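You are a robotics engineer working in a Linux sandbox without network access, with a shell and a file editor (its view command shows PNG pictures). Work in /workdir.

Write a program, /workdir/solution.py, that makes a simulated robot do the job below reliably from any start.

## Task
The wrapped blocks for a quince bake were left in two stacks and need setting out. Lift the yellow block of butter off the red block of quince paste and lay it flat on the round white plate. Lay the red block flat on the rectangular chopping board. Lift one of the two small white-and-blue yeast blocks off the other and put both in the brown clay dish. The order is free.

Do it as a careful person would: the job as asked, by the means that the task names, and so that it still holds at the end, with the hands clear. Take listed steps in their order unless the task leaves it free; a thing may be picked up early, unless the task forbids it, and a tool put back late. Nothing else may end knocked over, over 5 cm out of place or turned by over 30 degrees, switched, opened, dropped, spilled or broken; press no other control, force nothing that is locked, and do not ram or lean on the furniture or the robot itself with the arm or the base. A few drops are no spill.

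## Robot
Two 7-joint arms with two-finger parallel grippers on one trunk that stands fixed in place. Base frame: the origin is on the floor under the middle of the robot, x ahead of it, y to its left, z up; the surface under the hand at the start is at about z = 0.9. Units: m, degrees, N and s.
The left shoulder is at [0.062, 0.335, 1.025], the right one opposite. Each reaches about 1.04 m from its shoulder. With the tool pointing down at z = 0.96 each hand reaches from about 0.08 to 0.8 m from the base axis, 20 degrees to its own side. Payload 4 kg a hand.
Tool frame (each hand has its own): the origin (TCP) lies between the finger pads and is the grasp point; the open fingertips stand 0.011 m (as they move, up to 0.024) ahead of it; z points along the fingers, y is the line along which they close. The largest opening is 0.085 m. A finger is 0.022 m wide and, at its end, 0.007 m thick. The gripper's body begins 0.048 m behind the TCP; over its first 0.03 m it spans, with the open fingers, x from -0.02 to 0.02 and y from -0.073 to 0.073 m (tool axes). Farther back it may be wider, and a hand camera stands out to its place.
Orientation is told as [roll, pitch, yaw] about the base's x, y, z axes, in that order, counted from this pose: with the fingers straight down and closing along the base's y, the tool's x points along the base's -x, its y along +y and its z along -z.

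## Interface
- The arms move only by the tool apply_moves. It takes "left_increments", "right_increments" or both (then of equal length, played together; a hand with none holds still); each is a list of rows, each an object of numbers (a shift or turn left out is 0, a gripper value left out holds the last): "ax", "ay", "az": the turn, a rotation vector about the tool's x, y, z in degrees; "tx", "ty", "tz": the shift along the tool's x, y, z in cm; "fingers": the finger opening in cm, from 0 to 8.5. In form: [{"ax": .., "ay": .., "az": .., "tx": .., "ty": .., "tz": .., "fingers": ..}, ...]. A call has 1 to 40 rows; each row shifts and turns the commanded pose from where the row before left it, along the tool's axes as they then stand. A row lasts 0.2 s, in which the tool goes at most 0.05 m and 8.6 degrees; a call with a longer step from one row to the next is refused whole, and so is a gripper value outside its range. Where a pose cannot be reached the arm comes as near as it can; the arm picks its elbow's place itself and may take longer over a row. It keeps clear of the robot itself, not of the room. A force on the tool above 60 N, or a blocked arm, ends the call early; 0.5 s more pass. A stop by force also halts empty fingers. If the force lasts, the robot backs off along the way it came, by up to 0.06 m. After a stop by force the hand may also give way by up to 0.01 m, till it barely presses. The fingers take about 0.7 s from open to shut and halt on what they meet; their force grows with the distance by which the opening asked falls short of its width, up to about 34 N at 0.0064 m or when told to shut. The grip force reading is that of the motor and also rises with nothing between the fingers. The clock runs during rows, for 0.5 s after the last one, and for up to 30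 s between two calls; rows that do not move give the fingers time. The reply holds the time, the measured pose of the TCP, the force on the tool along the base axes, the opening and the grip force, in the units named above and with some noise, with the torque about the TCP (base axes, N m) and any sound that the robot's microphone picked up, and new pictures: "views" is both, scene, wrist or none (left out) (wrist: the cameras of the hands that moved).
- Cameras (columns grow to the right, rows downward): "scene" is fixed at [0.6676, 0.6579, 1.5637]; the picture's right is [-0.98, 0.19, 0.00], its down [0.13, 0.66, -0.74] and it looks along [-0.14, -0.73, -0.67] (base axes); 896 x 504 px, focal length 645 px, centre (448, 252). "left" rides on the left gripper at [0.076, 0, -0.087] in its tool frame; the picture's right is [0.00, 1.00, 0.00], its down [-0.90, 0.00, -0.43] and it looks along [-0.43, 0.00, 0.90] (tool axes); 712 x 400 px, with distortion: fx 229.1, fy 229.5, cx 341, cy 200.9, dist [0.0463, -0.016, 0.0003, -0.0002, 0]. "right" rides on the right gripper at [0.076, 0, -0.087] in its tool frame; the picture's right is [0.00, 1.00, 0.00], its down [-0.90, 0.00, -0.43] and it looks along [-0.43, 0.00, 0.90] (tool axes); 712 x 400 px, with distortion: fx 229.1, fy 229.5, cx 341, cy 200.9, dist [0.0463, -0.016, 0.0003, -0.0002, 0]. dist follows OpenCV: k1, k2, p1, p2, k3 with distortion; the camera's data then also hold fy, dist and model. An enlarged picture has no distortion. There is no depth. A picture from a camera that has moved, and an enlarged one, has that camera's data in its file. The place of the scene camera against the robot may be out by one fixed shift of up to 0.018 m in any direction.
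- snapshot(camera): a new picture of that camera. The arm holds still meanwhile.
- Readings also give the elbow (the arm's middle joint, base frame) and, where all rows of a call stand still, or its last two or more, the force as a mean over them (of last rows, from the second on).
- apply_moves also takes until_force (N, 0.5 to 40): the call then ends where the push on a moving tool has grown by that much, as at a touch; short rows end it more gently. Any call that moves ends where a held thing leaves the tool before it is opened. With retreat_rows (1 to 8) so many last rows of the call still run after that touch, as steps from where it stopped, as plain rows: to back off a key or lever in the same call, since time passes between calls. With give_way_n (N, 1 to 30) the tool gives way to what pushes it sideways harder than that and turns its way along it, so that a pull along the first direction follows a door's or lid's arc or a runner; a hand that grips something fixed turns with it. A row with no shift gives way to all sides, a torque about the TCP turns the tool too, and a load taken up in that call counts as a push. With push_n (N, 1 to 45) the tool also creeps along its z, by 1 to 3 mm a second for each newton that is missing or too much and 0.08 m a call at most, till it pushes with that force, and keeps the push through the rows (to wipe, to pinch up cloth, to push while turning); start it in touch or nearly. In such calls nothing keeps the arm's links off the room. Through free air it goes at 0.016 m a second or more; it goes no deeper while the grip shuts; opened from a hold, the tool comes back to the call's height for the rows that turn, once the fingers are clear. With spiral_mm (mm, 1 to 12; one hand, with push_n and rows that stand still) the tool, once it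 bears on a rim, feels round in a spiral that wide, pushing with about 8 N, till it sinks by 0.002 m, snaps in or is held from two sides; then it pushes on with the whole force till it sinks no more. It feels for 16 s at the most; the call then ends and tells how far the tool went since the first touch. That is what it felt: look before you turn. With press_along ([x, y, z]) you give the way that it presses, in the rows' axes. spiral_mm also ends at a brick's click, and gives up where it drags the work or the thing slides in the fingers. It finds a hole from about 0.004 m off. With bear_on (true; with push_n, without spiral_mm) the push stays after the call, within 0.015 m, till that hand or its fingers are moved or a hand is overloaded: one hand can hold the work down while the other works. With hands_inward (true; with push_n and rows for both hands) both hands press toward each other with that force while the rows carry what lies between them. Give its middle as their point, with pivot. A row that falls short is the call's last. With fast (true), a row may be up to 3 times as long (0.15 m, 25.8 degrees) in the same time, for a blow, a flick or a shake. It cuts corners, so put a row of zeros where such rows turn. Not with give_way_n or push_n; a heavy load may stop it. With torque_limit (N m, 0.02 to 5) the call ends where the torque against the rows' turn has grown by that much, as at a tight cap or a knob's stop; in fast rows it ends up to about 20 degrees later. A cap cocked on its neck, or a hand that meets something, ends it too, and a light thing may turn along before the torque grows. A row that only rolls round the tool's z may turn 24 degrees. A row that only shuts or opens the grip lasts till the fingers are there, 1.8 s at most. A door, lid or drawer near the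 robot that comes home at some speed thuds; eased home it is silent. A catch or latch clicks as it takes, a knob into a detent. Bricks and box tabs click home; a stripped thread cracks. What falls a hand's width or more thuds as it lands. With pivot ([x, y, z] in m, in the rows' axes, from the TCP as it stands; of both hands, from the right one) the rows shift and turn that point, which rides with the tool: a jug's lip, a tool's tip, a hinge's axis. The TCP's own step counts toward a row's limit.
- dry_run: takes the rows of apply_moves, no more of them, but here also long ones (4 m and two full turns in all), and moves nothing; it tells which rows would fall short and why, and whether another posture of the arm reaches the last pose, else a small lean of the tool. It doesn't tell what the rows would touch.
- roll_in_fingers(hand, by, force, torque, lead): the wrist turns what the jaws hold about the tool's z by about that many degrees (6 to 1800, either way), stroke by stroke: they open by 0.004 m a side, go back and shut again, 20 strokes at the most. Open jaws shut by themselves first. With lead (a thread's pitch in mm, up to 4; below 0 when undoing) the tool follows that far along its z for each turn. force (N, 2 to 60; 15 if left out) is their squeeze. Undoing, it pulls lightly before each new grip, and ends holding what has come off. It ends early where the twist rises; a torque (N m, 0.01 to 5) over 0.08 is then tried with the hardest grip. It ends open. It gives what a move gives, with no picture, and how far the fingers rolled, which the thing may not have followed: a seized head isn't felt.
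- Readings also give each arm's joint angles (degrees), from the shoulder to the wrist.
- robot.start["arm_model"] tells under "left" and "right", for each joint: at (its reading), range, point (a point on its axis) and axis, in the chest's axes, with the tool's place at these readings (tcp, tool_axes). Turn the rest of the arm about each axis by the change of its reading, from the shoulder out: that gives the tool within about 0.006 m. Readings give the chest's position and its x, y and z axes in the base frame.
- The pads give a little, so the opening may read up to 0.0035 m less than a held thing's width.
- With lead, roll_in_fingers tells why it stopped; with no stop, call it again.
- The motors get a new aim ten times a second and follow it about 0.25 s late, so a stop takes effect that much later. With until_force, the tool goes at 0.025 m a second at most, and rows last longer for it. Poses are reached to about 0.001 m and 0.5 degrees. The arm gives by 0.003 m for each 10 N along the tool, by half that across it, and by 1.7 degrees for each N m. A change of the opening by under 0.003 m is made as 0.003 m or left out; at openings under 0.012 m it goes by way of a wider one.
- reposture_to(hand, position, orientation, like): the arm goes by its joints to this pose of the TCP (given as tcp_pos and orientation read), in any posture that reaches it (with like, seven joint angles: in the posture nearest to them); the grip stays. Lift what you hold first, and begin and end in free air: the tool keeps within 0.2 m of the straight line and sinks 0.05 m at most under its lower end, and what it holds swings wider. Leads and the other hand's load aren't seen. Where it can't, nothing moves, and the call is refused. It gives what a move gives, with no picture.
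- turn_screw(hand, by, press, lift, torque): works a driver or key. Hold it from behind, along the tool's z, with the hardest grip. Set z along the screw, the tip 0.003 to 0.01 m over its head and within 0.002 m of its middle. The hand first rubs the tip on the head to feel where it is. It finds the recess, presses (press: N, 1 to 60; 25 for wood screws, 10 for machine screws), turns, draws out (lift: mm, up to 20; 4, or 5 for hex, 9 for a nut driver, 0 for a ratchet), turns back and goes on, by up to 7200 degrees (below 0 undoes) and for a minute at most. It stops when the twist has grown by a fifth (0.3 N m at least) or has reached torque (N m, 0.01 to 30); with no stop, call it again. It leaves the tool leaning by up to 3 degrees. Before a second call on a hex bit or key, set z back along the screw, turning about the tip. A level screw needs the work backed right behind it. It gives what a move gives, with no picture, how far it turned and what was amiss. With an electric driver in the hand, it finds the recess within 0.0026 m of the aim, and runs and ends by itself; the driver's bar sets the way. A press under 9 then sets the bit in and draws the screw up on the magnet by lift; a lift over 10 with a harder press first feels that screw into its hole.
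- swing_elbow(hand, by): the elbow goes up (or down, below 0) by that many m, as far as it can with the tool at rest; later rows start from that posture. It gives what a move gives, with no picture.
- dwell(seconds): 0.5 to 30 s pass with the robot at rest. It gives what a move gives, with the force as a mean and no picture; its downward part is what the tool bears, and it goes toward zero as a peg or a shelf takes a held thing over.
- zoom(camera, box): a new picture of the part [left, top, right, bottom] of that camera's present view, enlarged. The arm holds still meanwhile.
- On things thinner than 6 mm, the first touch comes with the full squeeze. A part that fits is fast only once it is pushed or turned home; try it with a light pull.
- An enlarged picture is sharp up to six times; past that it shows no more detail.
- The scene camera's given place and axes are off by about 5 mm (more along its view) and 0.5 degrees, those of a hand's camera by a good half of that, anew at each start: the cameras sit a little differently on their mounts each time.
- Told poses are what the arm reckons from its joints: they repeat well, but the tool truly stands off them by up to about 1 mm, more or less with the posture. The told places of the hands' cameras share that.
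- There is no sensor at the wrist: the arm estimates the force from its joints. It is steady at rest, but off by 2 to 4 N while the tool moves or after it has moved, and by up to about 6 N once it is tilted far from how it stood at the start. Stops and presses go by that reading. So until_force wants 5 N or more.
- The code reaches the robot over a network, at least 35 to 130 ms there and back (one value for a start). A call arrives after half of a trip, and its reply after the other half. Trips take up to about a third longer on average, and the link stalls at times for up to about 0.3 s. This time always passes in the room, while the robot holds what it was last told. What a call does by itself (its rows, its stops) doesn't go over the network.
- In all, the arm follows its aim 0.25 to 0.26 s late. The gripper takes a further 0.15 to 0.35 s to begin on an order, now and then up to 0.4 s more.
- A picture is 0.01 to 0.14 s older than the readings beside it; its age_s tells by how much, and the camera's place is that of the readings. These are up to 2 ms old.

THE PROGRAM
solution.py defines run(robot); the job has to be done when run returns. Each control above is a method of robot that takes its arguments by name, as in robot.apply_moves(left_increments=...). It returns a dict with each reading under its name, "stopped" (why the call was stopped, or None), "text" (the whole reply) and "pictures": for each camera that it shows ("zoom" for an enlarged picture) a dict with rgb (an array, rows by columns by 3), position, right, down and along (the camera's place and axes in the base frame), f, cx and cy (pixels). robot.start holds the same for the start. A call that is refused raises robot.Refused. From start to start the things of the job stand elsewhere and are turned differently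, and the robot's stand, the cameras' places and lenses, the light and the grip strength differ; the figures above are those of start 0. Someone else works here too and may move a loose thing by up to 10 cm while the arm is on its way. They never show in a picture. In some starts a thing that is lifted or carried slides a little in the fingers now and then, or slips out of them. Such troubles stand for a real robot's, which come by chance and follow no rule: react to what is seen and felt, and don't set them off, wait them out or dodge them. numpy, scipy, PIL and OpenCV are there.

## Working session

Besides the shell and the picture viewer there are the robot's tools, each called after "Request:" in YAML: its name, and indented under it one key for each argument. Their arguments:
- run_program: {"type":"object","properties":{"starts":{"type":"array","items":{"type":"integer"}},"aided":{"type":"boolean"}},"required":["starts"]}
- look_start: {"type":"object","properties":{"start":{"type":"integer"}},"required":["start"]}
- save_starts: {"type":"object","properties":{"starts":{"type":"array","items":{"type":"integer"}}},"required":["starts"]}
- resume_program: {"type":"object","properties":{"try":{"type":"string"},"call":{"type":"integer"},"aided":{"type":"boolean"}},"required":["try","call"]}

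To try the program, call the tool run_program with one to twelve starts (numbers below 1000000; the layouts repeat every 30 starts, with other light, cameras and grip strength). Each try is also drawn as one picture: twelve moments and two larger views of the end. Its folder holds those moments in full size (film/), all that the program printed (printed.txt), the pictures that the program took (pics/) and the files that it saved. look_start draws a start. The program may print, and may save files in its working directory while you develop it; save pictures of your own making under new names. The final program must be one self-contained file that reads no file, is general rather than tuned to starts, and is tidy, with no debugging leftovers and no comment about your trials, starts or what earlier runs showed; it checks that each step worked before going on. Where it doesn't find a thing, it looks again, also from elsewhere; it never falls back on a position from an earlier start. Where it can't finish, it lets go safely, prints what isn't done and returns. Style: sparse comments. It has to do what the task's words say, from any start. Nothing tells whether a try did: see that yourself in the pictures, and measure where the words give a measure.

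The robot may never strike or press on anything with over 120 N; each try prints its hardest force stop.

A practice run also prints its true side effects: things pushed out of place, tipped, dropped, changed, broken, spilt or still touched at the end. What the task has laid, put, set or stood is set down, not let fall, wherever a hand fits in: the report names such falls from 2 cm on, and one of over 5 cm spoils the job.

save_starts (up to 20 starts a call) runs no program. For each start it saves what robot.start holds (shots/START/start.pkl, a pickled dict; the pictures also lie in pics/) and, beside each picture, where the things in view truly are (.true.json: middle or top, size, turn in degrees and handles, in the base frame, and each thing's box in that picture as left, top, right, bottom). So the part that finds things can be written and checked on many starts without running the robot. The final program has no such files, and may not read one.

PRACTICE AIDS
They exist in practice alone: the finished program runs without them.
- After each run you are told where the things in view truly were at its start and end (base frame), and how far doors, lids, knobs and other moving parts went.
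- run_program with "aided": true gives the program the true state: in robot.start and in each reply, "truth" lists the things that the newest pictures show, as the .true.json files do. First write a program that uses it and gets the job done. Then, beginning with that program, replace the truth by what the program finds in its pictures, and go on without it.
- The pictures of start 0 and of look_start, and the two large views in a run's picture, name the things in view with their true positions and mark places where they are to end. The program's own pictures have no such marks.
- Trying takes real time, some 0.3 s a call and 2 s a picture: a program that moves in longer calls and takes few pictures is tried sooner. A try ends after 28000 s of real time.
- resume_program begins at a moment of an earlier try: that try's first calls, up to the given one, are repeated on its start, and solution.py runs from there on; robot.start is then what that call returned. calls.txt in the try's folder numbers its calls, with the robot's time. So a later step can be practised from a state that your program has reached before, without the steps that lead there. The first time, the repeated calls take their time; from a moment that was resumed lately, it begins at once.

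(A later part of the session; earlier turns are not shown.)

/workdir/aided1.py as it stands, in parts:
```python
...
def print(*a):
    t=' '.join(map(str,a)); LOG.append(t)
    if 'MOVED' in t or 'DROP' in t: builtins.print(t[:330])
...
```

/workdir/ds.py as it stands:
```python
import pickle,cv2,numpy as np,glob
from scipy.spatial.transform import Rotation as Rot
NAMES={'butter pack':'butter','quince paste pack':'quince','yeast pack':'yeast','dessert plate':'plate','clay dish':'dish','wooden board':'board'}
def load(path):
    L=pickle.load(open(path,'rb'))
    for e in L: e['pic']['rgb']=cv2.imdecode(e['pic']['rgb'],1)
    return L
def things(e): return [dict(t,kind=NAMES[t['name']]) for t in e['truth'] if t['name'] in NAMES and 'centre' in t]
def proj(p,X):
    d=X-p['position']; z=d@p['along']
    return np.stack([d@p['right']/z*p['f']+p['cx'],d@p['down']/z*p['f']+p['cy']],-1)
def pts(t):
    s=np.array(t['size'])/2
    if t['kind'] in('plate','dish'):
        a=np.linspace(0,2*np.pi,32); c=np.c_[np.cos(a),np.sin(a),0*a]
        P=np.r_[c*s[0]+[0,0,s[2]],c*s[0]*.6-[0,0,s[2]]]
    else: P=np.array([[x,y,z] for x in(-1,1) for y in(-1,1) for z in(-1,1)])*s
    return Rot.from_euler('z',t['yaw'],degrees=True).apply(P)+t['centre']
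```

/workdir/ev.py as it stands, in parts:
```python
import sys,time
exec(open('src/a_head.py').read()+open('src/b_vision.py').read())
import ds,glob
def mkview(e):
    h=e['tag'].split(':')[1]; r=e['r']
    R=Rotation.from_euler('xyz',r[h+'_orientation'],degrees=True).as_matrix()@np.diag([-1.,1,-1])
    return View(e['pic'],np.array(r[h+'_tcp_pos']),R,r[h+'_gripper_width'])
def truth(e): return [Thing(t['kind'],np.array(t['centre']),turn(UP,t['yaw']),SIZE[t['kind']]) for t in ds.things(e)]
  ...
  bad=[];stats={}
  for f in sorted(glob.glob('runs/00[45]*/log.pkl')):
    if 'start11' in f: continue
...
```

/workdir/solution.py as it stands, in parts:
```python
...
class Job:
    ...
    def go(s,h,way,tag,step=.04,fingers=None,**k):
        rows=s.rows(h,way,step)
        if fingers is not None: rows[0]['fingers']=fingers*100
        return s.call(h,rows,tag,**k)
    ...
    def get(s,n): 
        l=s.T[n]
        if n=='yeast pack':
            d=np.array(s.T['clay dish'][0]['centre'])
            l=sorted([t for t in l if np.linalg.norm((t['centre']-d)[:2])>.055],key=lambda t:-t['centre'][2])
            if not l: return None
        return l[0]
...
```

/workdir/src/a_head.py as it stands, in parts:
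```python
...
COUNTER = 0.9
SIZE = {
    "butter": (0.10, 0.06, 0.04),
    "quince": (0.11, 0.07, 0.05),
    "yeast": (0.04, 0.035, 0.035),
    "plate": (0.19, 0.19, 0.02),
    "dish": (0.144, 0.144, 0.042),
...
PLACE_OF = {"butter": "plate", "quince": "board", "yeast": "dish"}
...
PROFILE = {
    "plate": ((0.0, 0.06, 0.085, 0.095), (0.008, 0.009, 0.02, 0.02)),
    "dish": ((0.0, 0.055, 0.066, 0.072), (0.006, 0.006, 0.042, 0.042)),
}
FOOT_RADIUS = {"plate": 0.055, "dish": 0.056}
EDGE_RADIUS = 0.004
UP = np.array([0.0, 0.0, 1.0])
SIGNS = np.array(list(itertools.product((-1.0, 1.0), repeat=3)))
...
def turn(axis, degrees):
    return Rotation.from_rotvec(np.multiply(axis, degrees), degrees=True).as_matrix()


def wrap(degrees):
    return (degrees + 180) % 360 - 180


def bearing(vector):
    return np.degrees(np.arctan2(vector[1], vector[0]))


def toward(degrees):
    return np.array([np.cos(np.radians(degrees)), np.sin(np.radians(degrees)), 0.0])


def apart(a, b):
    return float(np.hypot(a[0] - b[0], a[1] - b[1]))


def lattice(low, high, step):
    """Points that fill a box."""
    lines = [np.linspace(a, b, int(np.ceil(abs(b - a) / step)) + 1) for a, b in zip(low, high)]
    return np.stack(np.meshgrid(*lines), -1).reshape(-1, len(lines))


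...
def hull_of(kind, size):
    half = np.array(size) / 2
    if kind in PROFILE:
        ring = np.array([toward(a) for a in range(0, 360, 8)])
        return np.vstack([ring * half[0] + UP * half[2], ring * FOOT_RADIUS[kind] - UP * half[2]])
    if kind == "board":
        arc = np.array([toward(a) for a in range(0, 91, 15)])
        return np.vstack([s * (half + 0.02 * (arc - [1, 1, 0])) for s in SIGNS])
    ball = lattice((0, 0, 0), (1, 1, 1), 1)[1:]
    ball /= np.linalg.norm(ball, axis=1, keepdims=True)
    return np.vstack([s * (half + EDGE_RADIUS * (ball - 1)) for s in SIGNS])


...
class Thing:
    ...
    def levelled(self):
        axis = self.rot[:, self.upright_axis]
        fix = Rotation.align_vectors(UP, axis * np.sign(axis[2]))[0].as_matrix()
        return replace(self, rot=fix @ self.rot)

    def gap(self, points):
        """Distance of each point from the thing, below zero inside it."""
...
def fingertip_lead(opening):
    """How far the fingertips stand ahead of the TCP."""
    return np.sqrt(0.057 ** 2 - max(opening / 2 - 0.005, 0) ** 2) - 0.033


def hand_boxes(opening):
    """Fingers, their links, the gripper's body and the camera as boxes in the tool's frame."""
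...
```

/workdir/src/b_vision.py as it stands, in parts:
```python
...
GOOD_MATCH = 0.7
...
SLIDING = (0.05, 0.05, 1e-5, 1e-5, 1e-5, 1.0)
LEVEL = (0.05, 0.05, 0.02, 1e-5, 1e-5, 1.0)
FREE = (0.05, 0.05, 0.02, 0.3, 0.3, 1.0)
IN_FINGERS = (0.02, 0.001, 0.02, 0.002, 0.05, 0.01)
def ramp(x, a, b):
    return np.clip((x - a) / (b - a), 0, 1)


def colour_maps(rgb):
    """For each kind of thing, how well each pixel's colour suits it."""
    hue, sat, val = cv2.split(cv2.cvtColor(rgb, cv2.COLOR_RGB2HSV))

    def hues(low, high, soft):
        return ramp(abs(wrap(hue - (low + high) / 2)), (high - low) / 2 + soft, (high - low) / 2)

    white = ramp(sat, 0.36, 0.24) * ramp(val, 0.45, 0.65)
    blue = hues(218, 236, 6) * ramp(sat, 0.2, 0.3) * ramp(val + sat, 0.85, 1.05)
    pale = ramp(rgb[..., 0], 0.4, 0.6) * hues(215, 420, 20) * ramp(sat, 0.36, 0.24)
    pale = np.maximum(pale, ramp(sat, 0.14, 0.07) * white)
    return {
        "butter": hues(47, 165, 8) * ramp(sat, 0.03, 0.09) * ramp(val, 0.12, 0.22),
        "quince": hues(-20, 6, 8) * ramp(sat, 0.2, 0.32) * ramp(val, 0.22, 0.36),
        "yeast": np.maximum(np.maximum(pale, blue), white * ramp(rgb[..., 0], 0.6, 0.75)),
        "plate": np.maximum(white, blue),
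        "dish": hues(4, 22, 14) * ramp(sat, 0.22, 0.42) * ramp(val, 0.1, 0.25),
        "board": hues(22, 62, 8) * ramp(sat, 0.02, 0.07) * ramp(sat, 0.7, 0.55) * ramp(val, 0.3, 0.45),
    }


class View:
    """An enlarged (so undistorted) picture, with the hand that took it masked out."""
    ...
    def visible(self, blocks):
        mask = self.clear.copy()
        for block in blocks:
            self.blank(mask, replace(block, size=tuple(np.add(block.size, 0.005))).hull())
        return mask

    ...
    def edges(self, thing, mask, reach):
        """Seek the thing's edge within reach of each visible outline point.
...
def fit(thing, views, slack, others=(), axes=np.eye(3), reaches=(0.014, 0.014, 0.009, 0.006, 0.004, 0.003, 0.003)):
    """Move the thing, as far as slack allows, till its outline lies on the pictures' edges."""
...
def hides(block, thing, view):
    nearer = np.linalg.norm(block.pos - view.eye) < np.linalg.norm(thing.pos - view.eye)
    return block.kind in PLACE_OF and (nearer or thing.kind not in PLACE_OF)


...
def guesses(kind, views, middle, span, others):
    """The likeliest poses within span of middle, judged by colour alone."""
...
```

View /workdir/pics/a.png

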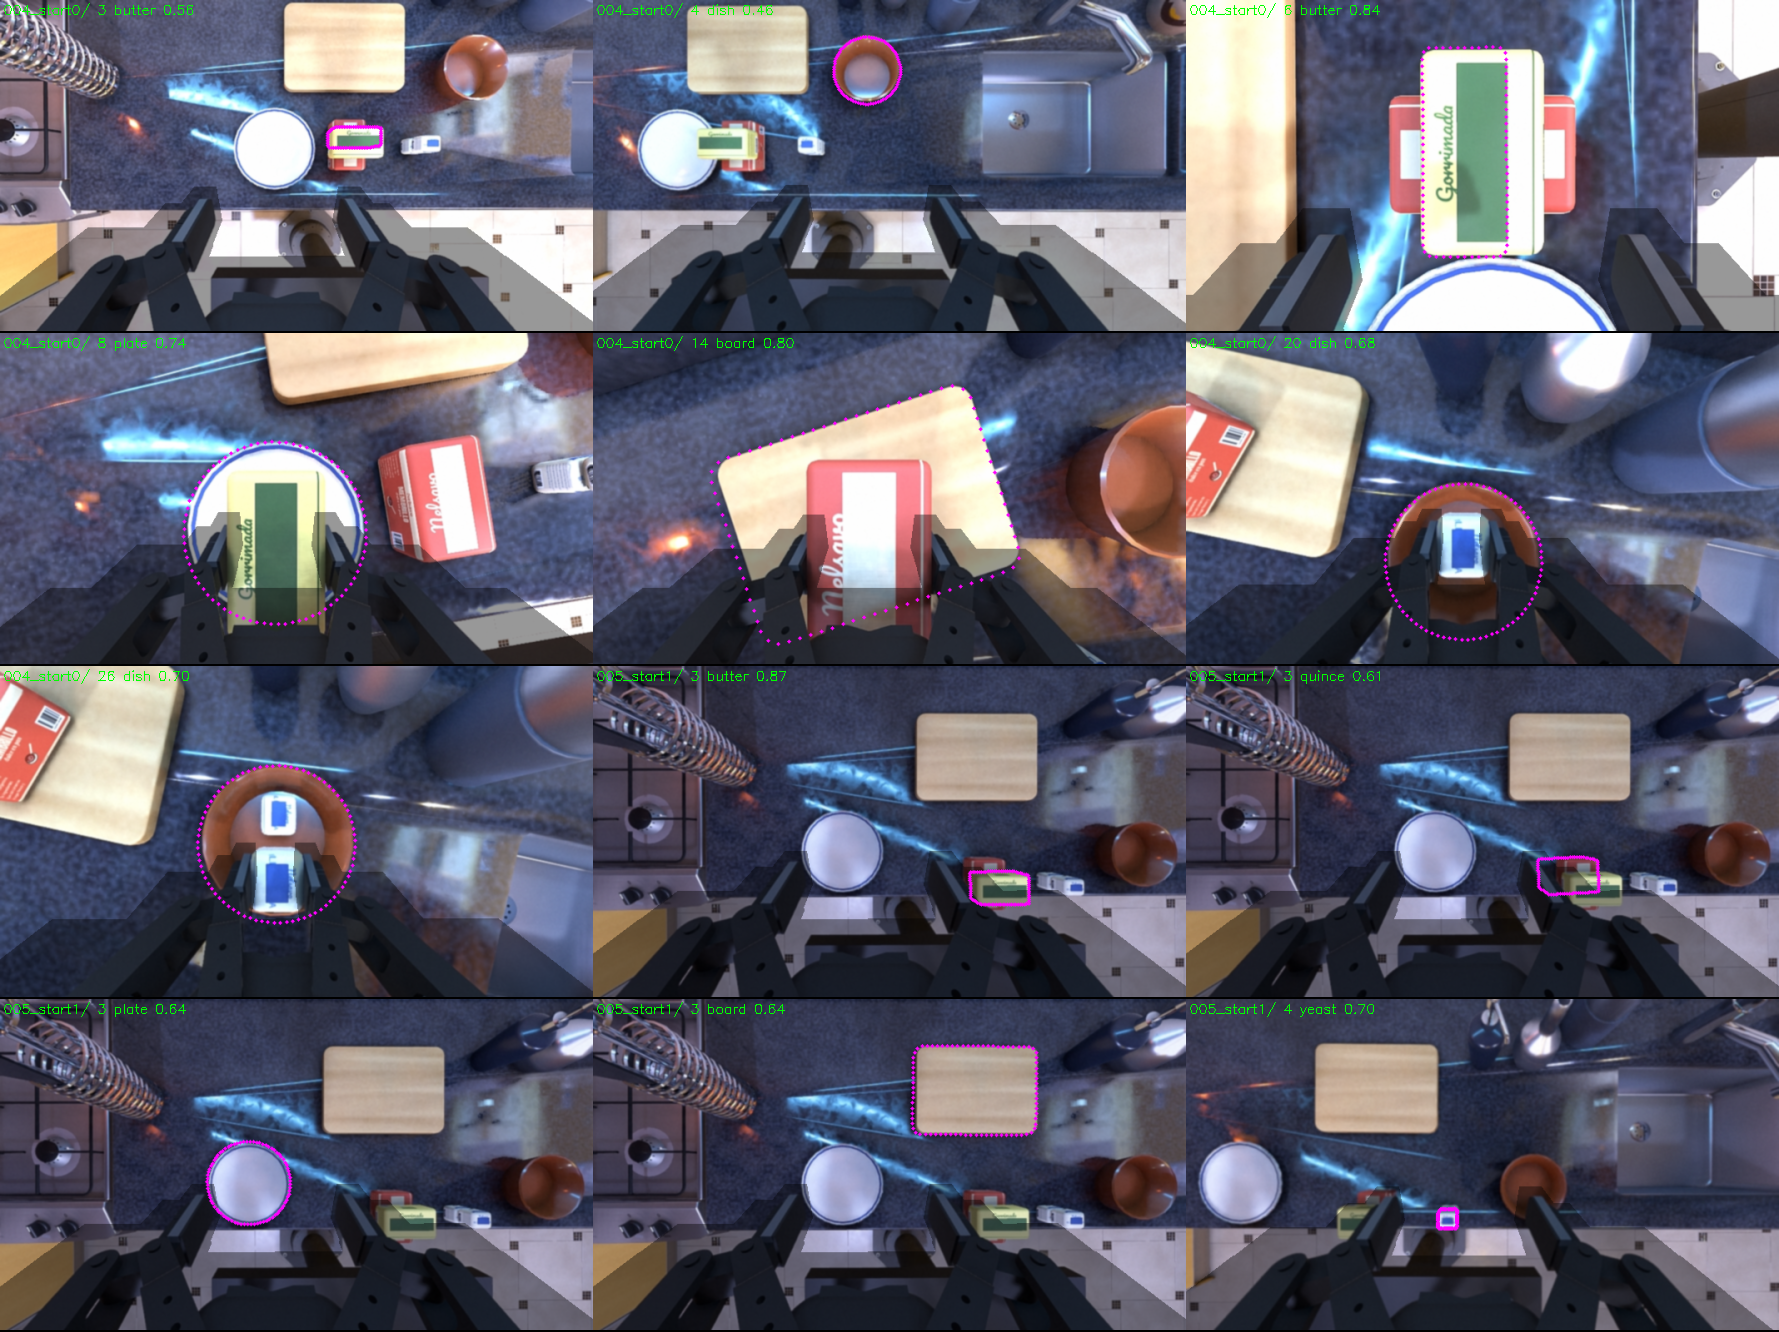

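```bash
cd /workdir; cat > cal.py <<'E'
from ev import *
import ev
S={}
for f in sorted(glob.glob('runs/00[45]*/log.pkl')):
    if 'start11' in f: continue
    for i,e in enumerate(ds.load(f)):
        tag=e['tag']
        if not tag.startswith(('survey','close','placed','gripped')): continue
        v=mkview(e); T=truth(e)
        for t in T:
            if apart(t.pos,v.eye)>.75*(v.eye[2]-t.top): continue
            if t.kind=='yeast' and (tag.startswith('survey') or apart(t.pos,v.eye)>.04): continue
            others=[o for o in T if o is not t]
            b=fit(t,[v],(.05,.05,.2,1e-5,1e-5,1),others,reaches=(.008,.006,.004,.003,.003))
            m=v.visible([o for o in others if hides(o,t,v)])
            if b.match>.85 and len(v.edges(b,m,.003)[0])>48: S.setdefault((t.kind,tag.split(':')[0]),[]).append([v.eye[2]-t.top,(b.pos-t.pos)[2]*1000,b.match])
np.set_printoptions(suppress=True,precision=3)
for k,s in sorted(S.items()):
    s=np.array(s); m=s.mean(0); print(k,len(s),m,s[:,1].std().round(1),'ratio %.3f'%(m[1]/1000/m[0]),'inset mm %.2f'%(-m[1]/m[0]*np.mean(SIZE[k[0]][:2])/2))
E
python3 cal.py
```

```text
('board', 'placed') 10 [ 0.221 -4.914  0.976] 1.6 ratio -0.022 inset mm 2.67
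('board', 'survey') 11 [ 0.412 -6.766  0.972] 2.0 ratio -0.016 inset mm 1.97
('butter', 'close') 9 [ 0.177 -4.415  0.976] 1.8 ratio -0.025 inset mm 1.00
('butter', 'placed') 7 [ 0.179 -6.123  0.928] 2.2 ratio -0.034 inset mm 1.37
('butter', 'survey') 5 [ 0.34  -9.27   0.905] 4.3 ratio -0.027 inset mm 1.09
('dish', 'placed') 22 [ 0.187 -1.833  0.931] 4.0 ratio -0.010 inset mm 0.71
('dish', 'survey') 2 [ 0.389 -2.862  0.919] 1.8 ratio -0.007 inset mm 0.53
('plate', 'placed') 11 [ 0.207 -7.931  0.944] 2.0 ratio -0.038 inset mm 3.64
('plate', 'survey') 9 [ 0.41  -5.713  0.95 ] 2.0 ratio -0.014 inset mm 1.32
('quince', 'close') 15 [ 0.17  -5.082  0.978] 1.9 ratio -0.030 inset mm 1.35
('quince', 'placed') 12 [ 0.171 -5.734  0.98 ] 2.2 ratio -0.034 inset mm 1.51
('quince', 'survey') 1 [0.38  3.294 0.879] 0.0 ratio 0.009 inset mm -0.39
('yeast', 'close') 26 [ 0.188 -4.793  0.965] 3.4 ratio -0.026 inset mm 0.48
('yeast', 'placed') 24 [ 0.188 -5.136  0.971] 3.7 ratio -0.027 inset mm 0.51
```

```bash
cd /workdir; python3 - <<'E'
import pickle,numpy as np
for i in (0,1,5,9,12,17):
    s=pickle.load(open(f'shots/{i}/start.pkl','rb'))
    for h in('left','right'):
        p=s['pictures'][h]; print(i,h,(p['position']-s[h+'_tcp_pos']).round(4),p['along'],p['f'],p['cx'],p['cy'],p['rgb'].shape,end=' | ')
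    print()
E
cat > src/c_arm.py <<'E'


# ---------------------------------------------------------------- arms

DOWN = np.diag([1.0, -1.0, -1.0])
FULL_OPENING = 0.085
SAFE_HEIGHT = 1.035
UPPER_ARM, FOREARM, WRIST_TO_TCP = 0.421, 0.314, 0.31
CAMERA_LEAN = 25


class Trouble(Exception):
    """A step did not work out; the block has to be looked at afresh."""


def attitude(heading, lean, roll=0.0):
    """Tool axes with the camera on the side of heading and the fingers leaning that way."""
    return Rotation.from_euler("ZYX", [heading, -lean, roll], degrees=True).as_matrix() @ DOWN


def angles_of(rot, near):
    heading, pitch, roll = Rotation.from_matrix(rot @ DOWN).as_euler("ZYX", degrees=True)
    return np.array([near + wrap(heading - near), -pitch, roll])


def backed(pos, rot, distance):
    return pos - rot[:, 2] * distance, rot


def raised(pos, rot, height):
    """The pose drawn back along the fingers till the TCP is at least that high."""
    return backed(pos, rot, max(0.0, height - pos[2]) / max(-rot[2, 2], 0.5))


class Arm:
    def __init__(self, robot, side):
        self.robot, self.side = robot, side
        sign = 1 if side == "left" else -1
        self.shoulder = np.array([0.062, 0.335 * sign, 1.025])
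        self.rest = np.array([0.3, 0.35 * sign, 1.28]), attitude(-12 * sign, 38)
        self.angles = np.array([-sign * robot.start[side + "_joint angles"][6], 0, 0])
        self.read(robot.start)
        self.lens = robot.start["pictures"][side]
        self.eye = self.rot.T @ (self.lens["position"] - self.pos)
        self.eye_axes = np.array([self.lens[k] for k in ("right", "down", "along")]) @ self.rot

    def read(self, reply):
        self.pos = np.array(reply[self.side + "_tcp_pos"])
        turned = Rotation.from_euler("xyz", reply[self.side + "_orientation"], degrees=True)
        self.rot = turned.as_matrix() @ np.diag([-1.0, 1.0, -1.0])
        self.angles = angles_of(self.rot, self.angles[0])
        self.opening = reply[self.side + "_gripper_width"]
        self.squeeze = reply[self.side + "_gripper_force"]

    def strain(self, pos, rot):
        """Zero for an easy pose, more near the arm's limits, infinite beyond them."""
        to_wrist = pos - WRIST_TO_TCP * rot[:, 2] - self.shoulder
        span = np.linalg.norm(to_wrist)
        twist = abs(wrap(bearing(rot[:, 0]) - bearing(to_wrist)))
        if not 0.29 < span < 0.718 or twist > 140:
            return np.inf
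        droop = np.arccos((span ** 2 + FOREARM ** 2 - UPPER_ARM ** 2) / (2 * span * FOREARM))
        slope = np.arcsin(to_wrist[2] / span) - droop
        forearm = toward(bearing(to_wrist)) * np.cos(slope) + UP * np.sin(slope)
        bend = np.degrees(np.arccos(np.clip(forearm @ rot[:, 2], -1, 1)))
        if bend > 110:
            return np.inf
        return 2 * ramp(span, 0.66, 0.718) ** 2 + ramp(twist, 20, 140) + ramp(bend, 25, 5)

    def play(self, rows, **options):
        for first in range(0, len(rows), 40):
            reply = self.robot.apply_moves(**{self.side + "_increments": rows[first:first + 40]}, **options)
            self.read(reply)
            if reply["stopped"]:
                return reply["stopped"]
        return None

    def move(self, way, step=0.04, touch=None):
        """Go through the poses. With touch (N), stop at a contact and tell whether there was one."""
        rows, pos, angles = [], self.pos, self.angles
        for goal, rot in way:
            shift, swing = goal - pos, angles_of(rot, bearing(goal - self.shoulder)) - angles
            count = int(np.ceil(max(np.linalg.norm(shift) / step, abs(swing).sum() / 8, 1)))
            for i in range(count):
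                before, after = (attitude(*(angles + swing * k / count)) for k in (i, i + 1))
                spin = Rotation.from_matrix(before.T @ after).as_rotvec(degrees=True)
                values = [*(before.T @ shift * 100 / count), *spin]
                rows.append(dict(zip(("tx", "ty", "tz", "ax", "ay", "az"), map(float, values))))
            pos, angles = goal, angles + swing
        stopped = self.play(rows, **({"until_force": touch} if touch else {}))
        if stopped and touch and "left the tool" not in stopped:
            return True
        if stopped:
            raise Trouble(stopped)
        if np.linalg.norm(self.pos - pos) > 0.008 or abs(self.angles - angles).max() > 5:
            raise Trouble(f"the {self.side} arm fell short")
        return False

    def travel(self, pos, rot):
        """Go to a pose by way of a height that clears all the blocks."""
        way = [(pos, rot)]
        if pos[2] < SAFE_HEIGHT - 0.002:
            way.insert(0, raised(pos, rot, SAFE_HEIGHT))
        if self.pos[2] < SAFE_HEIGHT - 0.002:
            way.insert(0, raised(self.pos, self.rot, SAFE_HEIGHT))
        self.move(way)

    def park(self):
        if np.linalg.norm(self.pos - self.rest[0]) > 0.01 or abs(self.rot - self.rest[1]).max() > 0.05:
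            self.travel(*self.rest)

    def set_fingers(self, opening):
        self.play([{"fingers": float(100 * np.clip(opening, 0, FULL_OPENING))}])

    def hover(self, eye):
        """Bring the camera as near to that place as the arm reaches, looking down."""
        heading = bearing(eye - self.shoulder)
        rot = attitude(heading, CAMERA_LEAN)
        pos = eye - rot @ self.eye
        while apart(pos, self.shoulder) > 0.5 and self.strain(pos, rot) > 1:
            pos = pos - 0.01 * toward(heading)
        self.travel(pos, rot)

    def look(self, point, radius):
        """An enlarged picture of what lies within radius of the point."""
        height, width = self.lens["rgb"].shape[:2]
        local = self.eye_axes @ (self.rot.T @ (point - self.pos) - self.eye)
        scale = self.lens["f"] / max(local[2], 0.05)
        half = min(radius * scale / height, 0.5) * np.array([width, height])
        middle = np.clip(local[:2] * scale + [self.lens["cx"], self.lens["cy"]], half, [width, height] - half)
        box = [int(v) for v in (*(middle - half), *(middle + half))]
        picture = self.robot.zoom(camera=self.side, box=box)["pictures"]["zoom"]
        return View(picture, self.pos, self.rot, self.opening)
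E
cat > src/d_plan.py <<'E'


# ---------------------------------------------------------------- planning

CARRY_CLEARANCE = 0.035
TIPPING_ROLL = 50


@dataclass
class Grip:
    pos: np.ndarray
    rot: np.ndarray
    width: float
    opening: float = FULL_OPENING


@lru_cache(maxsize=64)
def hand_points(opening):
    boxes = hand_boxes(opening)
    return np.vstack([lattice(low, high, 0.008 if high[2] > -0.03 else 0.02) for low, high in boxes])


def clearance(points, others):
    return min([points[:, 2].min() - COUNTER] + [thing.gap(points).min() for thing in others])


def hand_clearance(pos, rot, width, opening, others):
    """The least room round the hand on its way in or out, and with the fingers shut."""
    states = [(width, 0.0)] + [(opening, back) for back in (0.0, 0.015, 0.03, 0.05)]
    points = np.vstack([hand_points(round(gape, 3)) - UP * back for gape, back in states])
    return clearance(pos + points @ rot.T, [t for t in others if apart(t.pos, pos) < 0.32])


def floor_of(thing):
    """The height at which something rests on or in the thing."""
    return COUNTER + PROFILE[thing.kind][1][1] if thing.kind in PROFILE else thing.top


def distance_outside(thing, point):
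    """How far the point lies outside the thing's footprint, below zero within it."""
    footprint = cv2.convexHull(thing.hull()[:, :2].astype(np.float32))
    return -cv2.pointPolygonTest(footprint, (float(point[0]), float(point[1])), True)


def lies_flat(block):
    return block.kind == "yeast" or block.upright_axis == 2


def lies_in(block, place):
    """Whether the block rests flat and wholly on or in the place."""
    if not lies_flat(block) or block.tilt > 9 or abs(block.bottom - floor_of(place)) > 0.011:
        return False
    if place.kind == "board":
        return all(distance_outside(place, corner) < -0.01 for corner in block.hull()[::7])
    return apart(block.pos, place.pos) < (0.018 if place.kind == "plate" else 0.042)


def grips(block):
    """Ways to take the block from above, each with a cost."""
    k = block.upright_axis
    up = block.rot[:, k] * np.sign(block.rot[2, k])
    height = block.size[k]
    closing = [j for j in range(3) if j != k and block.size[j] < 0.075] if lies_flat(block) else [2]
    for j, sign, lean, shallower in itertools.product(closing, (1, -1), (25, 35, 45, 12, 0), (0, 0.006, 0.012)):
        width, across = block.size[j], sign * block.rot[:, j]
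        ahead = np.cross(up, across)
        cos, sin, _ = toward(lean)
        tip = fingertip_lead(width) * cos + 0.011 * sin
        rise = max(tip + 0.005 - height / 2, height / 2 - 0.034 * cos + 0.02 * sin) + shallower
        if not lies_flat(block):
            rise = height / 2 + tip - 0.028 + shallower / 2
        pos = block.pos + rise * up - 0.5 * rise * sin / cos * ahead
        rot = np.column_stack([ahead, across, -up]) @ turn((0, 1, 0), lean)
        yield abs(lean - CAMERA_LEAN) / 25 + 100 * shallower + 40 * (width - min(block.size)), Grip(pos, rot, width)


def spots(block, place, others):
    """Where the block may be set down: cost, position and the hand's heading."""
    if place.kind == "plate":
        return [(0.0, place.pos, heading) for heading in range(-150, 180, 15)]
    if place.kind == "board":
        square = bearing(place.rot[:, 0])
        return [(15 * nearer + (0.6 if off % 90 else 0), place.pos - [nearer, 0, 0], square + off)
                for nearer in (0, 0.012, 0.024) for off in range(0, 360, 15)]
    mates = [t for t in others if t.kind == "yeast" and apart(t.pos, place.pos) < 0.07]
    found = []
    for side, radius in itertools.product(range(0, 360, 10), (0.02, 0.023, 0.026, 0.029) if mates else (0.023,)):
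        pos = place.pos + radius * toward(side)
        room = 0.056 - np.hypot(radius + 0.019, 0.016)
        for mate in mates:
            rim = lattice((-0.02, -0.019, 0), (0.02, 0.019, 0), 0.007) @ turn(UP, side).T
            room = min(room, mate.gap(rim + [*pos[:2], mate.pos[2]]).min())
        if room > 0.002:
            costs = {180: 0.0, 0: 0.3, 90: 0.8, 270: 0.8} if mates else {0: 0.0, 180: 0.3}
            found += [(cost - 400 * room, pos, side + off) for off, cost in costs.items()]
    return found


def set_downs(arm, block, pos, rot, place, others):
    """Hand poses, each with a cost, that rest a block held so on its place.

    A block that stands on a narrow face is leant over where it stood, to settle flat when let go.
    """
    k = block.upright_axis
    up = rot.T @ block.rot[:, k] * np.sign(block.rot[2, k])
    level = attitude(0, np.degrees(np.arctan2(up[0], -up[2])))
    local = (block.hull() - pos) @ rot
    if lies_flat(block):
        floor = floor_of(place)
        options = [(cost, spot, turn(UP, heading) @ level) for cost, spot, heading in spots(block, place, others)]
    else:
        floor = COUNTER
        options = [(20 * far, block.pos + far * toward(way), turn(UP, heading) @ turn((1, 0, 0), roll) @ level)
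                   for far, way in [(0, 0)] + list(itertools.product((0.05, 0.1), (-90, -45, 0, 45, 90)))
                   for heading in range(-90, 91, 30) for roll in (-TIPPING_ROLL, TIPPING_ROLL)]
    for cost, spot, new_rot in options:
        hull = local @ new_rot.T
        new_pos = np.append(spot[:2] - hull[:, :2].mean(0), floor - hull[:, 2].min())
        cost += max(arm.strain(new_pos, new_rot), arm.strain(new_pos + 0.07 * UP, new_rot))
        if cost < np.inf:
            yield cost, new_pos, new_rot


def best_set_down(arm, block, pos, rot, width, place, others):
    """The cheapest set-down with room for the hand: cost, position and axes, or None."""
    for cost, new_pos, new_rot in sorted(set_downs(arm, block, pos, rot, place, others), key=lambda s: s[0])[:80]:
        if not lies_flat(block):
            spot = new_pos + new_rot @ rot.T @ (block.pos - pos)
            if any(distance_outside(t, spot) < 0.085 for t in others):
                continue
        if hand_clearance(new_pos, new_rot, width, width + 0.01, others) > 0.001:
            return cost, new_pos, new_rot
    return None


def best_grip(arm, block, place, others):
    """The easiest grip with which this arm can both take the block and set it down, or None."""
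    options = [(cost + max(arm.strain(g.pos, g.rot), arm.strain(g.pos + 0.07 * UP, g.rot)), g)
               for cost, g in grips(block)]
    workable = []
    for cost, grip in sorted(options, key=lambda o: o[0]):
        if cost == np.inf or len(workable) == 4:
            break
        for opening in (grip.width + 0.03, grip.width + 0.02, grip.width + 0.011):
            grip.opening = min(opening, FULL_OPENING)
            room = hand_clearance(grip.pos, grip.rot, grip.width, grip.opening, others)
            if room > 0.004:
                break
        set_down = room > 0.0005 and best_set_down(arm, block, grip.pos, grip.rot, grip.width, place, others)
        if set_down:
            workable.append((cost + set_down[0] + 2 * ramp(room, 0.004, 0), grip))
    return min(workable, key=lambda w: w[0])[1] if workable else None


def carry_way(arm, block, pos, rot, others):
    """Poses that take the held block to above pos, low but clear of things even if it slides down."""
    hang = max(arm.pos[2] - block.bottom, 0.025) + CARRY_CLEARANCE
    swing = angles_of(rot, bearing(pos - arm.shoulder)) - arm.angles
    way = []
    for share in np.linspace(0, 1, int(apart(pos, arm.pos) / 0.03) + 2):
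        point = arm.pos + share * (pos - arm.pos)
        point[2] = hang + max([COUNTER] + [t.top for t in others if distance_outside(t, point) < 0.09])
        way.append((point, attitude(*(arm.angles + share * swing))))
    return way
E
cat > src/e_job.py <<'E'


# ---------------------------------------------------------------- the job

BLOCKS = ("butter", "quince", "first yeast", "second yeast")
WORK_MIDDLE, WORK_SPAN = np.array([0.62, 0.08, COUNTER]), 0.66
ATTEMPTS = 7
FIRM_GRIP = 16


def kind_of(name):
    return name.split()[-1]


def is_stack(thing):
    return thing.size != SIZE[thing.kind]


def cubes(stack):
    """The upper and the lower yeast block of a stack."""
    half = stack.rot[:, 2] * stack.size[2] / 4
    return [replace(stack, pos=stack.pos + s * half, size=SIZE["yeast"]) for s in (1, -1)]


class Job:
    def __init__(self, robot):
        self.arms = [Arm(robot, "left"), Arm(robot, "right")]
        self.things = {}
        self.done = set()
        self.holder = None

    def others(self, *names):
        return [thing for name, thing in self.things.items() if name not in names]

    def arm_for(self, *points):
        """The arm nearest to these points, with the other one out of its way."""
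        near, far = sorted(self.arms, key=lambda arm: max(apart(p, arm.shoulder) for p in points))
        far.park()
        return near

    # -- finding things

    def candidates(self, name, views, middle, span, slack):
        """Fitted poses for the named thing, best first."""
        kind, others = kind_of(name), self.others(name)
        found = [fit(guess, views, slack, others) for guess in guesses(kind, views, middle, span, others)]
        if kind in PLACE_OF:
            blocks = [t for t in others if t.kind in PLACE_OF]
            found = [t for t in found if COUNTER - 0.012 < t.bottom < COUNTER + 0.07 and all(
                b.gap((cubes(t)[0] if is_stack(t) else t).pos[None])[0] > 0.004 for b in blocks)]
        return sorted(found, key=lambda t: -t.match - 0.04 * (t.upright_axis == 2) - 0.04 * is_stack(t))

    def note(self, name, thing):
        if is_stack(thing):
            mate = next(n for n in BLOCKS if n != name and kind_of(n) == "yeast")
            thing, self.things[mate] = cubes(thing)
        self.things[name] = thing

    def survey(self):
        """Look over the counter with both hands at rest, and note what is new or has moved."""
        views = []
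        for arm in self.arms:
            arm.park()
        for arm in self.arms:
            views.append(arm.look(arm.pos + 0.25 * toward(arm.angles[0]) - 0.38 * UP, 0.32))
        for name in ("butter", "quince", "first yeast", "plate", "board", "dish"):
            known = self.things.get(name)
            if known and max(fit(known, [v], SLIDING, self.others(name), reaches=(0.008, 0.004)).match
                             for v in views) > 0.5:
                continue
            found = [t for v in views for t in self.candidates(name, [v], WORK_MIDDLE, WORK_SPAN, SLIDING)[:1]]
            best = max(found, key=lambda t: t.match + 0.1 * lies_flat(t), default=None)
            if best and best.match > (GOOD_MATCH if known else 0.5):
                self.note(name, best)
                if known and apart(known.pos, best.pos) > 0.02:
                    self.done -= {n for n in BLOCKS if name in (n, PLACE_OF[kind_of(n)])}

    def leads(self, name):
        """Places worth a close look: where the thing was last, then what wider views suggest."""
        stations = [(0.5, 0.05), (0.52, -0.25), (0.5, 0.35), (0.66, 0.05)]
        if name in self.things:
            last = self.things[name]
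            yield last
            stations.insert(0, last.pos[:2] - [0.06, 0])
        for station in stations:
            arm = self.arm_for(station)
            arm.hover(np.array([*station, COUNTER + 0.36]))
            below = np.array([station[0] + 0.07, station[1], COUNTER])
            found = self.candidates(name, [arm.look(below, 0.22)], below, 0.42, SLIDING)
            tried = []
            for thing in found:
                if thing.match > 0.4 and len(tried) < 2 and all(apart(thing.pos, t.pos) > 0.06 for t in tried):
                    tried.append(thing)
                    yield thing

    def locate(self, name):
        """Measure where the thing is from two close views, searching for it if need be."""
        kind = kind_of(name)
        place = self.things.get(PLACE_OF.get(kind))
        for lead in self.leads(name):
            for _ in range(3):
                arm = self.arm_for(lead.pos, (place or lead).pos)
                outward = toward(bearing(lead.pos - arm.shoulder))
                inward = np.array([0, np.sign(WORK_MIDDLE[1] - lead.pos[1]), 0])
                views = []
                for shift in (0.045 * inward - 0.09 * outward, -0.015 * outward):
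                    arm.hover(np.append((lead.pos + shift)[:2], max(lead.top, COUNTER + 0.05) + 0.2))
                    views.append(arm.look(lead.pos, 0.105 if kind in PLACE_OF else 0.17))
                found = self.candidates(name, views, lead.pos, 0.18, FREE if kind in PLACE_OF else SLIDING)
                if not found or found[0].match < GOOD_MATCH:
                    break
                shifted, lead = apart(found[0].pos, lead.pos) > 0.035, found[0]
                if not shifted:
                    self.note(name, lead)
                    self.refit_neighbours(name, views)
                    if kind in PLACE_OF:
                        self.note(name, self.settled(name, lead, views))
                    return
        self.things.pop(name, None)
        raise Trouble(f"the {name} is not to be seen")

    def refit_neighbours(self, name, views):
        middle = self.things[name].pos
        for other, thing in list(self.things.items()):
            if other != name and distance_outside(thing, middle) < 0.05:
                if thing.kind != "yeast" or apart(thing.pos, middle) > 0.025:
                    self.refit(other, views)

    def refit(self, name, views):
        """Update a thing from these views, if they show it; tell whether they did."""
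        thing = self.things[name]
        found = fit(thing, views, SLIDING, self.others(name))
        if found.match < GOOD_MATCH and thing.kind != "yeast":
            found = (self.candidates(name, views, thing.pos, 0.25, SLIDING) + [found])[0]
        if found.match >= GOOD_MATCH:
            self.things[name] = found
        return found.match >= GOOD_MATCH

    def settled(self, name, block, views):
        """The block put level on whatever bears it, unless it is seen to lean."""
        others = self.others(name)
        level = fit(block.levelled(), views, LEVEL, others)
        if block.tilt > 4 and level.match < block.match - 0.03:
            return block
        floors = [COUNTER] + [floor_of(t) for t in others if distance_outside(t, level.pos) < 0]
        drop = min((level.bottom - floor for floor in floors), key=abs)
        if abs(drop) > 0.008:
            return level
        return fit(replace(level, pos=level.pos - drop * UP), views[-1:], SLIDING, others, reaches=(0.005, 0.003))

    # -- moving a block

    def pick(self, name, place):
        block, others = self.things[name], self.others(name)
        for arm in sorted(self.arms, key=lambda a: max(apart(t.pos, a.shoulder) for t in (block, place))):
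            grip = best_grip(arm, block, place, others)
            if grip:
                break
        else:
            raise Trouble(f"there is no room to grip the {name}")
        next(a for a in self.arms if a is not arm).park()
        arm.set_fingers(grip.opening)
        arm.travel(*raised(grip.pos, grip.rot, block.top + 0.03))

        seen = self.seen_by(arm, name)
        if apart(seen.pos, block.pos) > 0.012:
            raise Trouble(f"the {name} has moved")
        spin = seen.rot @ block.rot.T
        pos, rot = seen.pos + spin @ (grip.pos - block.pos), spin @ grip.rot
        arm.move([raised(pos, rot, block.top + 0.028)])
        if arm.move([(pos, rot)], step=0.005, touch=8) and np.linalg.norm(arm.pos - pos) > 0.004:
            raise Trouble(f"the fingers met something on their way to the {name}")
        if apart(self.seen_by(arm, name, 0.45).pos, seen.pos) > 0.007:
            raise Trouble(f"the {name} has moved")

        self.holder = arm
        for overlap in (0.006, 0.009, 0.012, 0.016):
            arm.set_fingers(grip.width - overlap)
            if arm.squeeze > FIRM_GRIP:
                break
        if abs(arm.opening - grip.width + 0.001) > 0.0045 or arm.squeeze < 8:
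            raise Trouble(f"the fingers did not close on the {name}")
        self.things[name] = replace(seen, pos=seen.pos + arm.rot[:, 1] * ((arm.pos - seen.pos) @ arm.rot[:, 1]))
        return arm, grip.width

    def seen_by(self, arm, name, least=GOOD_MATCH):
        """The resting block as the hand's camera shows it now."""
        block = self.things[name]
        seen = fit(block, [arm.look(block.pos, 0.085)], SLIDING, self.others(name))
        if seen.match < least:
            raise Trouble(f"the {name} is not where it was")
        self.things[name] = seen
        return seen

    def carry(self, arm, name, way, **options):
        """Move with the block in the hand, and keep track of it."""
        block, pos, rot = self.things[name], arm.pos, arm.rot
        try:
            touched = arm.move(way, **options)
        finally:
            spin = arm.rot @ rot.T
            self.things[name] = replace(block, pos=arm.pos + spin @ (block.pos - pos), rot=spin @ block.rot)
        if arm.squeeze < 3:
            raise Trouble(f"the {name} has slipped out")
        return touched

    def check_load(self, arm, name):
        """See how the block sits in the fingers, and where its place is now."""
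        block, place = self.things[name], PLACE_OF[kind_of(name)]
        view = arm.look(block.pos - 0.03 * UP + 0.02 * toward(arm.angles[0]), 0.13)
        starts = [replace(block, pos=block.pos - sunk * UP) for sunk in (0, 0.012, 0.024)]
        seen = max((fit(start, [view], IN_FINGERS, axes=arm.rot, reaches=(0.006, 0.006, 0.004, 0.003, 0.002))
                    for start in starts), key=lambda t: t.match)
        if seen.match > 0.55 and np.linalg.norm(seen.hull() - block.hull(), axis=1).max() > 0.007:
            self.things[name] = seen
        if lies_flat(block):
            before = self.things[place].pos
            self.refit(place, [view])
            for other in BLOCKS:
                if other != name and other in self.done and PLACE_OF[kind_of(other)] == place:
                    self.things[other].pos = self.things[other].pos + self.things[place].pos - before
                    self.refit(other, [view])

    def put(self, arm, name, width):
        place, flat = PLACE_OF[kind_of(name)], lies_flat(self.things[name])
        checked = False
        for _ in range(8):
            block, others = self.things[name], self.others(name)
            plan = best_set_down(arm, block, arm.pos, arm.rot, width, self.things[place], others)
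            if not plan:
                raise Trouble(f"there is no room to set the {name} down")
            _, pos, rot = plan
            if not checked or apart(pos, arm.pos) > 0.006:
                self.carry(arm, name, carry_way(arm, block, pos, rot, others), step=0.031)
                self.check_load(arm, name)
                checked = True
                continue
            self.carry(arm, name, [(np.append(pos[:2], arm.pos[2]), rot)])
            touched = self.carry(arm, name, [(pos + 0.01 * UP, rot)], step=0.005, touch=7)
            touched = touched or self.carry(arm, name, [(pos - 0.012 * UP, rot)], step=0.002, touch=6)
            self.check_load(arm, name)
            if touched and (not flat or self.may_let_go(name)):
                self.let_go(arm)
                return
            checked = False
        raise Trouble(f"the {name} did not come to rest on its place")

    def may_let_go(self, name):
        block, place = self.things[name], self.things[PLACE_OF[kind_of(name)]]
        return lies_in(replace(block.levelled(), pos=block.pos), place) and block.tilt < 15

    def let_go(self, arm):
        arm.set_fingers(arm.opening + 0.012)
        self.holder = None
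        arm.move([backed(arm.pos, arm.rot, 0.06)], step=0.015)
        arm.set_fingers(FULL_OPENING)

    def recover(self, name):
        """Leave the hand empty and clear, after lowering whatever it still holds."""
        arm = self.holder
        if arm and arm.squeeze >= 3:
            self.carry(arm, name, [(np.append(arm.pos[:2], COUNTER + 0.015), arm.rot)], step=0.003, touch=6)
        if arm:
            self.let_go(arm)

    def is_set_out(self, name):
        block, place = self.things[name], self.things[PLACE_OF[kind_of(name)]]
        leaves_room = name != "first yeast" or "second yeast" in self.done or apart(block.pos, place.pos) > 0.015
        return lies_in(block, place) and leaves_room

    def set_out(self, name):
        place, handled = PLACE_OF[kind_of(name)], False
        fell = False
        for attempt in range(ATTEMPTS + 1):
            try:
                self.recover(name)
                if place not in self.things:
                    self.locate(place)
                self.locate(name)
                block = self.things[name]
                if self.is_set_out(name) and not (fell and any(
                        best_grip(arm, block, self.things[place], self.others(name)) for arm in self.arms)):
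                    self.done.add(name)
                    return
                if attempt < ATTEMPTS:
                    arm, width = self.pick(name, self.things[place])
                    fell = True
                    self.put(arm, name, width)
                    fell = False
            except Trouble as trouble:
                print(f"{name}: {trouble}")

    def run(self):
        for arm in self.arms:
            arm.move([(np.array([0.33, arm.rest[0][1], 1.22]), arm.rot)])
        self.survey()
        for _ in range(2):
            for name in BLOCKS:
                if name not in self.done:
                    self.set_out(name)
            self.survey()
            if len(self.done) == len(BLOCKS):
                break


def run(robot):
    job = Job(robot)
    try:
        job.run()
    except (Trouble, robot.Refused) as trouble:
        print(f"Stopped: {trouble}")
    missing = [name for name in BLOCKS if name not in job.done]
    print("Not set out: " + ", ".join(missing) if missing else "All four blocks are set out.")
E
cat > src/z_debug.py <<'E'


# ================= development logging only
import pickle, time, builtins, traceback
LOG, PICS, TRUTH = [], [], {}
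_N = {'butter pack':'butter','quince paste pack':'quince','yeast pack':'yeast','dessert plate':'plate','clay dish':'dish','wooden board':'board'}
def _log(*a): LOG.append(' '.join(map(str,a)))
def print(*a):
    _log('!!',*a); builtins.print(' '.join(map(str,a))[:110])
def _fmt(t):
    if t is None: return 'None'
    s=f"{t.kind} {t.pos.round(4)} up{t.upright_axis}{'S' if is_stack(t) else ''} tilt{t.tilt:.0f} yaw{bearing(t.rot[:,0 if t.upright_axis else 1]):.0f} m{t.match:.2f}"
    c=TRUTH.get(t.kind)
    if c:
        b=min(c,key=lambda u:np.linalg.norm(t.pos-u['centre'])); s+=f" | err {((t.pos-b['centre'])*1000).round(1)} true yaw{b['yaw']:.0f} tilt{b['tilt']}"
    return s
class _Robot:
    def __init__(s,r): s.r=r; s.start=r.start; s.Refused=r.Refused; s.last=r.start
    def apply_moves(s,**k):
        r=s.last=s.r.apply_moves(**k); h='left' if 'left_increments' in k else 'right'
        extra=[l[:150] for l in r['text'].split('\n') if not l.startswith(('left_','right_','chest','clock','stopped','left joints','right joints'))]
        _log('   mv',h[0],len(k[h+'_increments']),k.get('until_force',''),'t',r['clock'],r[h+'_tcp_pos'],r[h+'_orientation'],'w',r[h+'_gripper_width'],r[h+'_gripper_force'],'F',r[h+'_ft_force'],'elb',r[h+'_elbow'],'j67',r[h+'_joint angles'][5:],(r['stopped'] or '')[:70],extra or '')
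        return r
    def zoom(s,**k):
        r=s.r.zoom(**k); p=dict(r['pictures']['zoom']); p['rgb']=cv2.imencode('.png',p['rgb'])[1]
        by={}
        for t in r.get('truth',[]):
            if t['name'] in _N and 'centre' in t: by.setdefault(_N[t['name']],[]).append(t)
        TRUTH.update(by)
        who=[f.name for f in traceback.extract_stack() if f.name in('survey','leads','locate','seen_by','check_load')][-1:]
        _log('   pic',len(PICS),who,k['box'])
        PICS.append(dict(tag=(who+['x'])[0]+':'+k['camera'],cam='zoom',pic=p,truth=r.get('truth',[]),r={a:b for a,b in s.last.items() if a not in('pictures','truth','text','arm_model')}))
        return r
def _trace(method):
    f=getattr(Job,method)
    def g(self,*a,**k):
        names=[x for x in a if isinstance(x,str)]; t0=time.process_time()
        if method in('pick','put','set_out'): _log('>>',method,names)
        r=f(self,*a,**k)
        if method=='survey':
            for n,t in self.things.items(): _log('  survey',n,_fmt(t))
        elif method=='candidates':
            for t in r[:3]: _log('     cand',_fmt(t))
            _log('     cpu %.2f'%(time.process_time()-t0))
        elif method not in('pick','put','set_out'): _log('  ',method,r if method=='refit' else '',_fmt(self.things.get(names[0])))
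        return r
    setattr(Job,method,g)
for _m in('survey','candidates','locate','refit','seen_by','check_load','pick','put','set_out'): _trace(_m)
_run=run
def run(robot):
    try: _run(_Robot(robot))
    finally:
        pickle.dump(PICS,open('log.pkl','wb')); open('log.txt','w').write('\n'.join(LOG))
E
cat > build.sh <<'E'
#!/bin/bash
cd /workdir; cat src/[a-e]_*.py > solution.py
for x in "$@"; do cat src/$x.py >> solution.py; done
python3 -m py_compile solution.py
E
chmod +x build.sh
python3 - <<'E'
s=open('src/b_vision.py').read()
s=s.replace('''        "butter": hues(47, 165, 8) * ramp(sat, 0.03, 0.09) * ramp(val, 0.12, 0.22),''','''        "butter": np.maximum(hues(47, 165, 8) * ramp(sat, 0.02, 0.08) * ramp(val, 0.12, 0.22), 0.7 * glaring),''')
s=s.replace('''    return {
        "butter"''','''    glaring = ramp(rgb.min(2), 0.9, 0.96) * ramp(rgb[..., 2] - rgb[..., 0], 0.015, 0)
    return {
        "butter"''')
open('src/b_vision.py','w').write(s)
s=open('src/a_head.py').read()
s=s.replace("    half = np.array(size) / 2\n    if kind in PROFILE:\n        ring","    half = np.array(size) / 2 - np.array([1, 1, 0]) * INSET[kind]\n    if kind in PROFILE:\n        ring")
s=s.replace("EDGE_RADIUS = 0.004","EDGE_RADIUS = 0.004\nINSET = dict(butter=0.0005, quince=0.0005, yeast=0.0003, plate=0.002, dish=0.0005, board=0.002)")
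open('src/a_head.py','w').write(s)
E
./build.sh z_debug
```

```text
0 left [-0.0767  0.0004  0.086 ] [ 0.4296  0.001  -0.903 ] 229.1 341.0 200.9 (400, 712, 3) | 0 right [-0.077  -0.0005  0.0867] [ 4.294e-01  8.000e-04 -9.031e-01] 229.1 341.0 200.9 (400, 712, 3) | 
1 left [-0.0773  0.0001  0.0857] [ 0.4305 -0.0019 -0.9026] 229.1 341.0 200.9 (400, 712, 3) | 1 right [-0.0762 -0.0017  0.0867] [ 0.4317  0.0014 -0.902 ] 229.1 341.0 200.9 (400, 712, 3) | 
5 left [-0.0757  0.0006  0.0858] [ 4.308e-01 -8.000e-04 -9.025e-01] 229.1 341.0 200.9 (400, 712, 3) | 5 right [-0.0771  0.0003  0.0872] [ 0.4284  0.0024 -0.9036] 229.1 341.0 200.9 (400, 712, 3) | 
9 left [-0.0768  0.0009  0.0858] [ 0.4314  0.0016 -0.9021] 229.1 341.0 200.9 (400, 712, 3) | 9 right [-0.0769 -0.001   0.0868] [ 4.317e-01  5.000e-04 -9.020e-01] 229.1 341.0 200.9 (400, 712, 3) | 
12 left [-0.0766 -0.0007  0.0857] [ 0.4304 -0.002  -0.9027] 229.1 341.0 200.9 (400, 712, 3) | 12 right [-0.075   0.      0.0868] [ 0.4305 -0.0012 -0.9026] 229.1 341.0 200.9 (400, 712, 3) | 
17 left [-0.0759  0.0002  0.0859] [ 4.305e-01 -8.000e-04 -9.025e-01] 229.1 341.0 200.9 (400, 712, 3) | 17 right [-0.077   0.0009  0.0866] [ 4.297e-01 -2.000e-04 -9.030e-01] 229.1 341.0 200.9 (400, 712, 3) | 
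```

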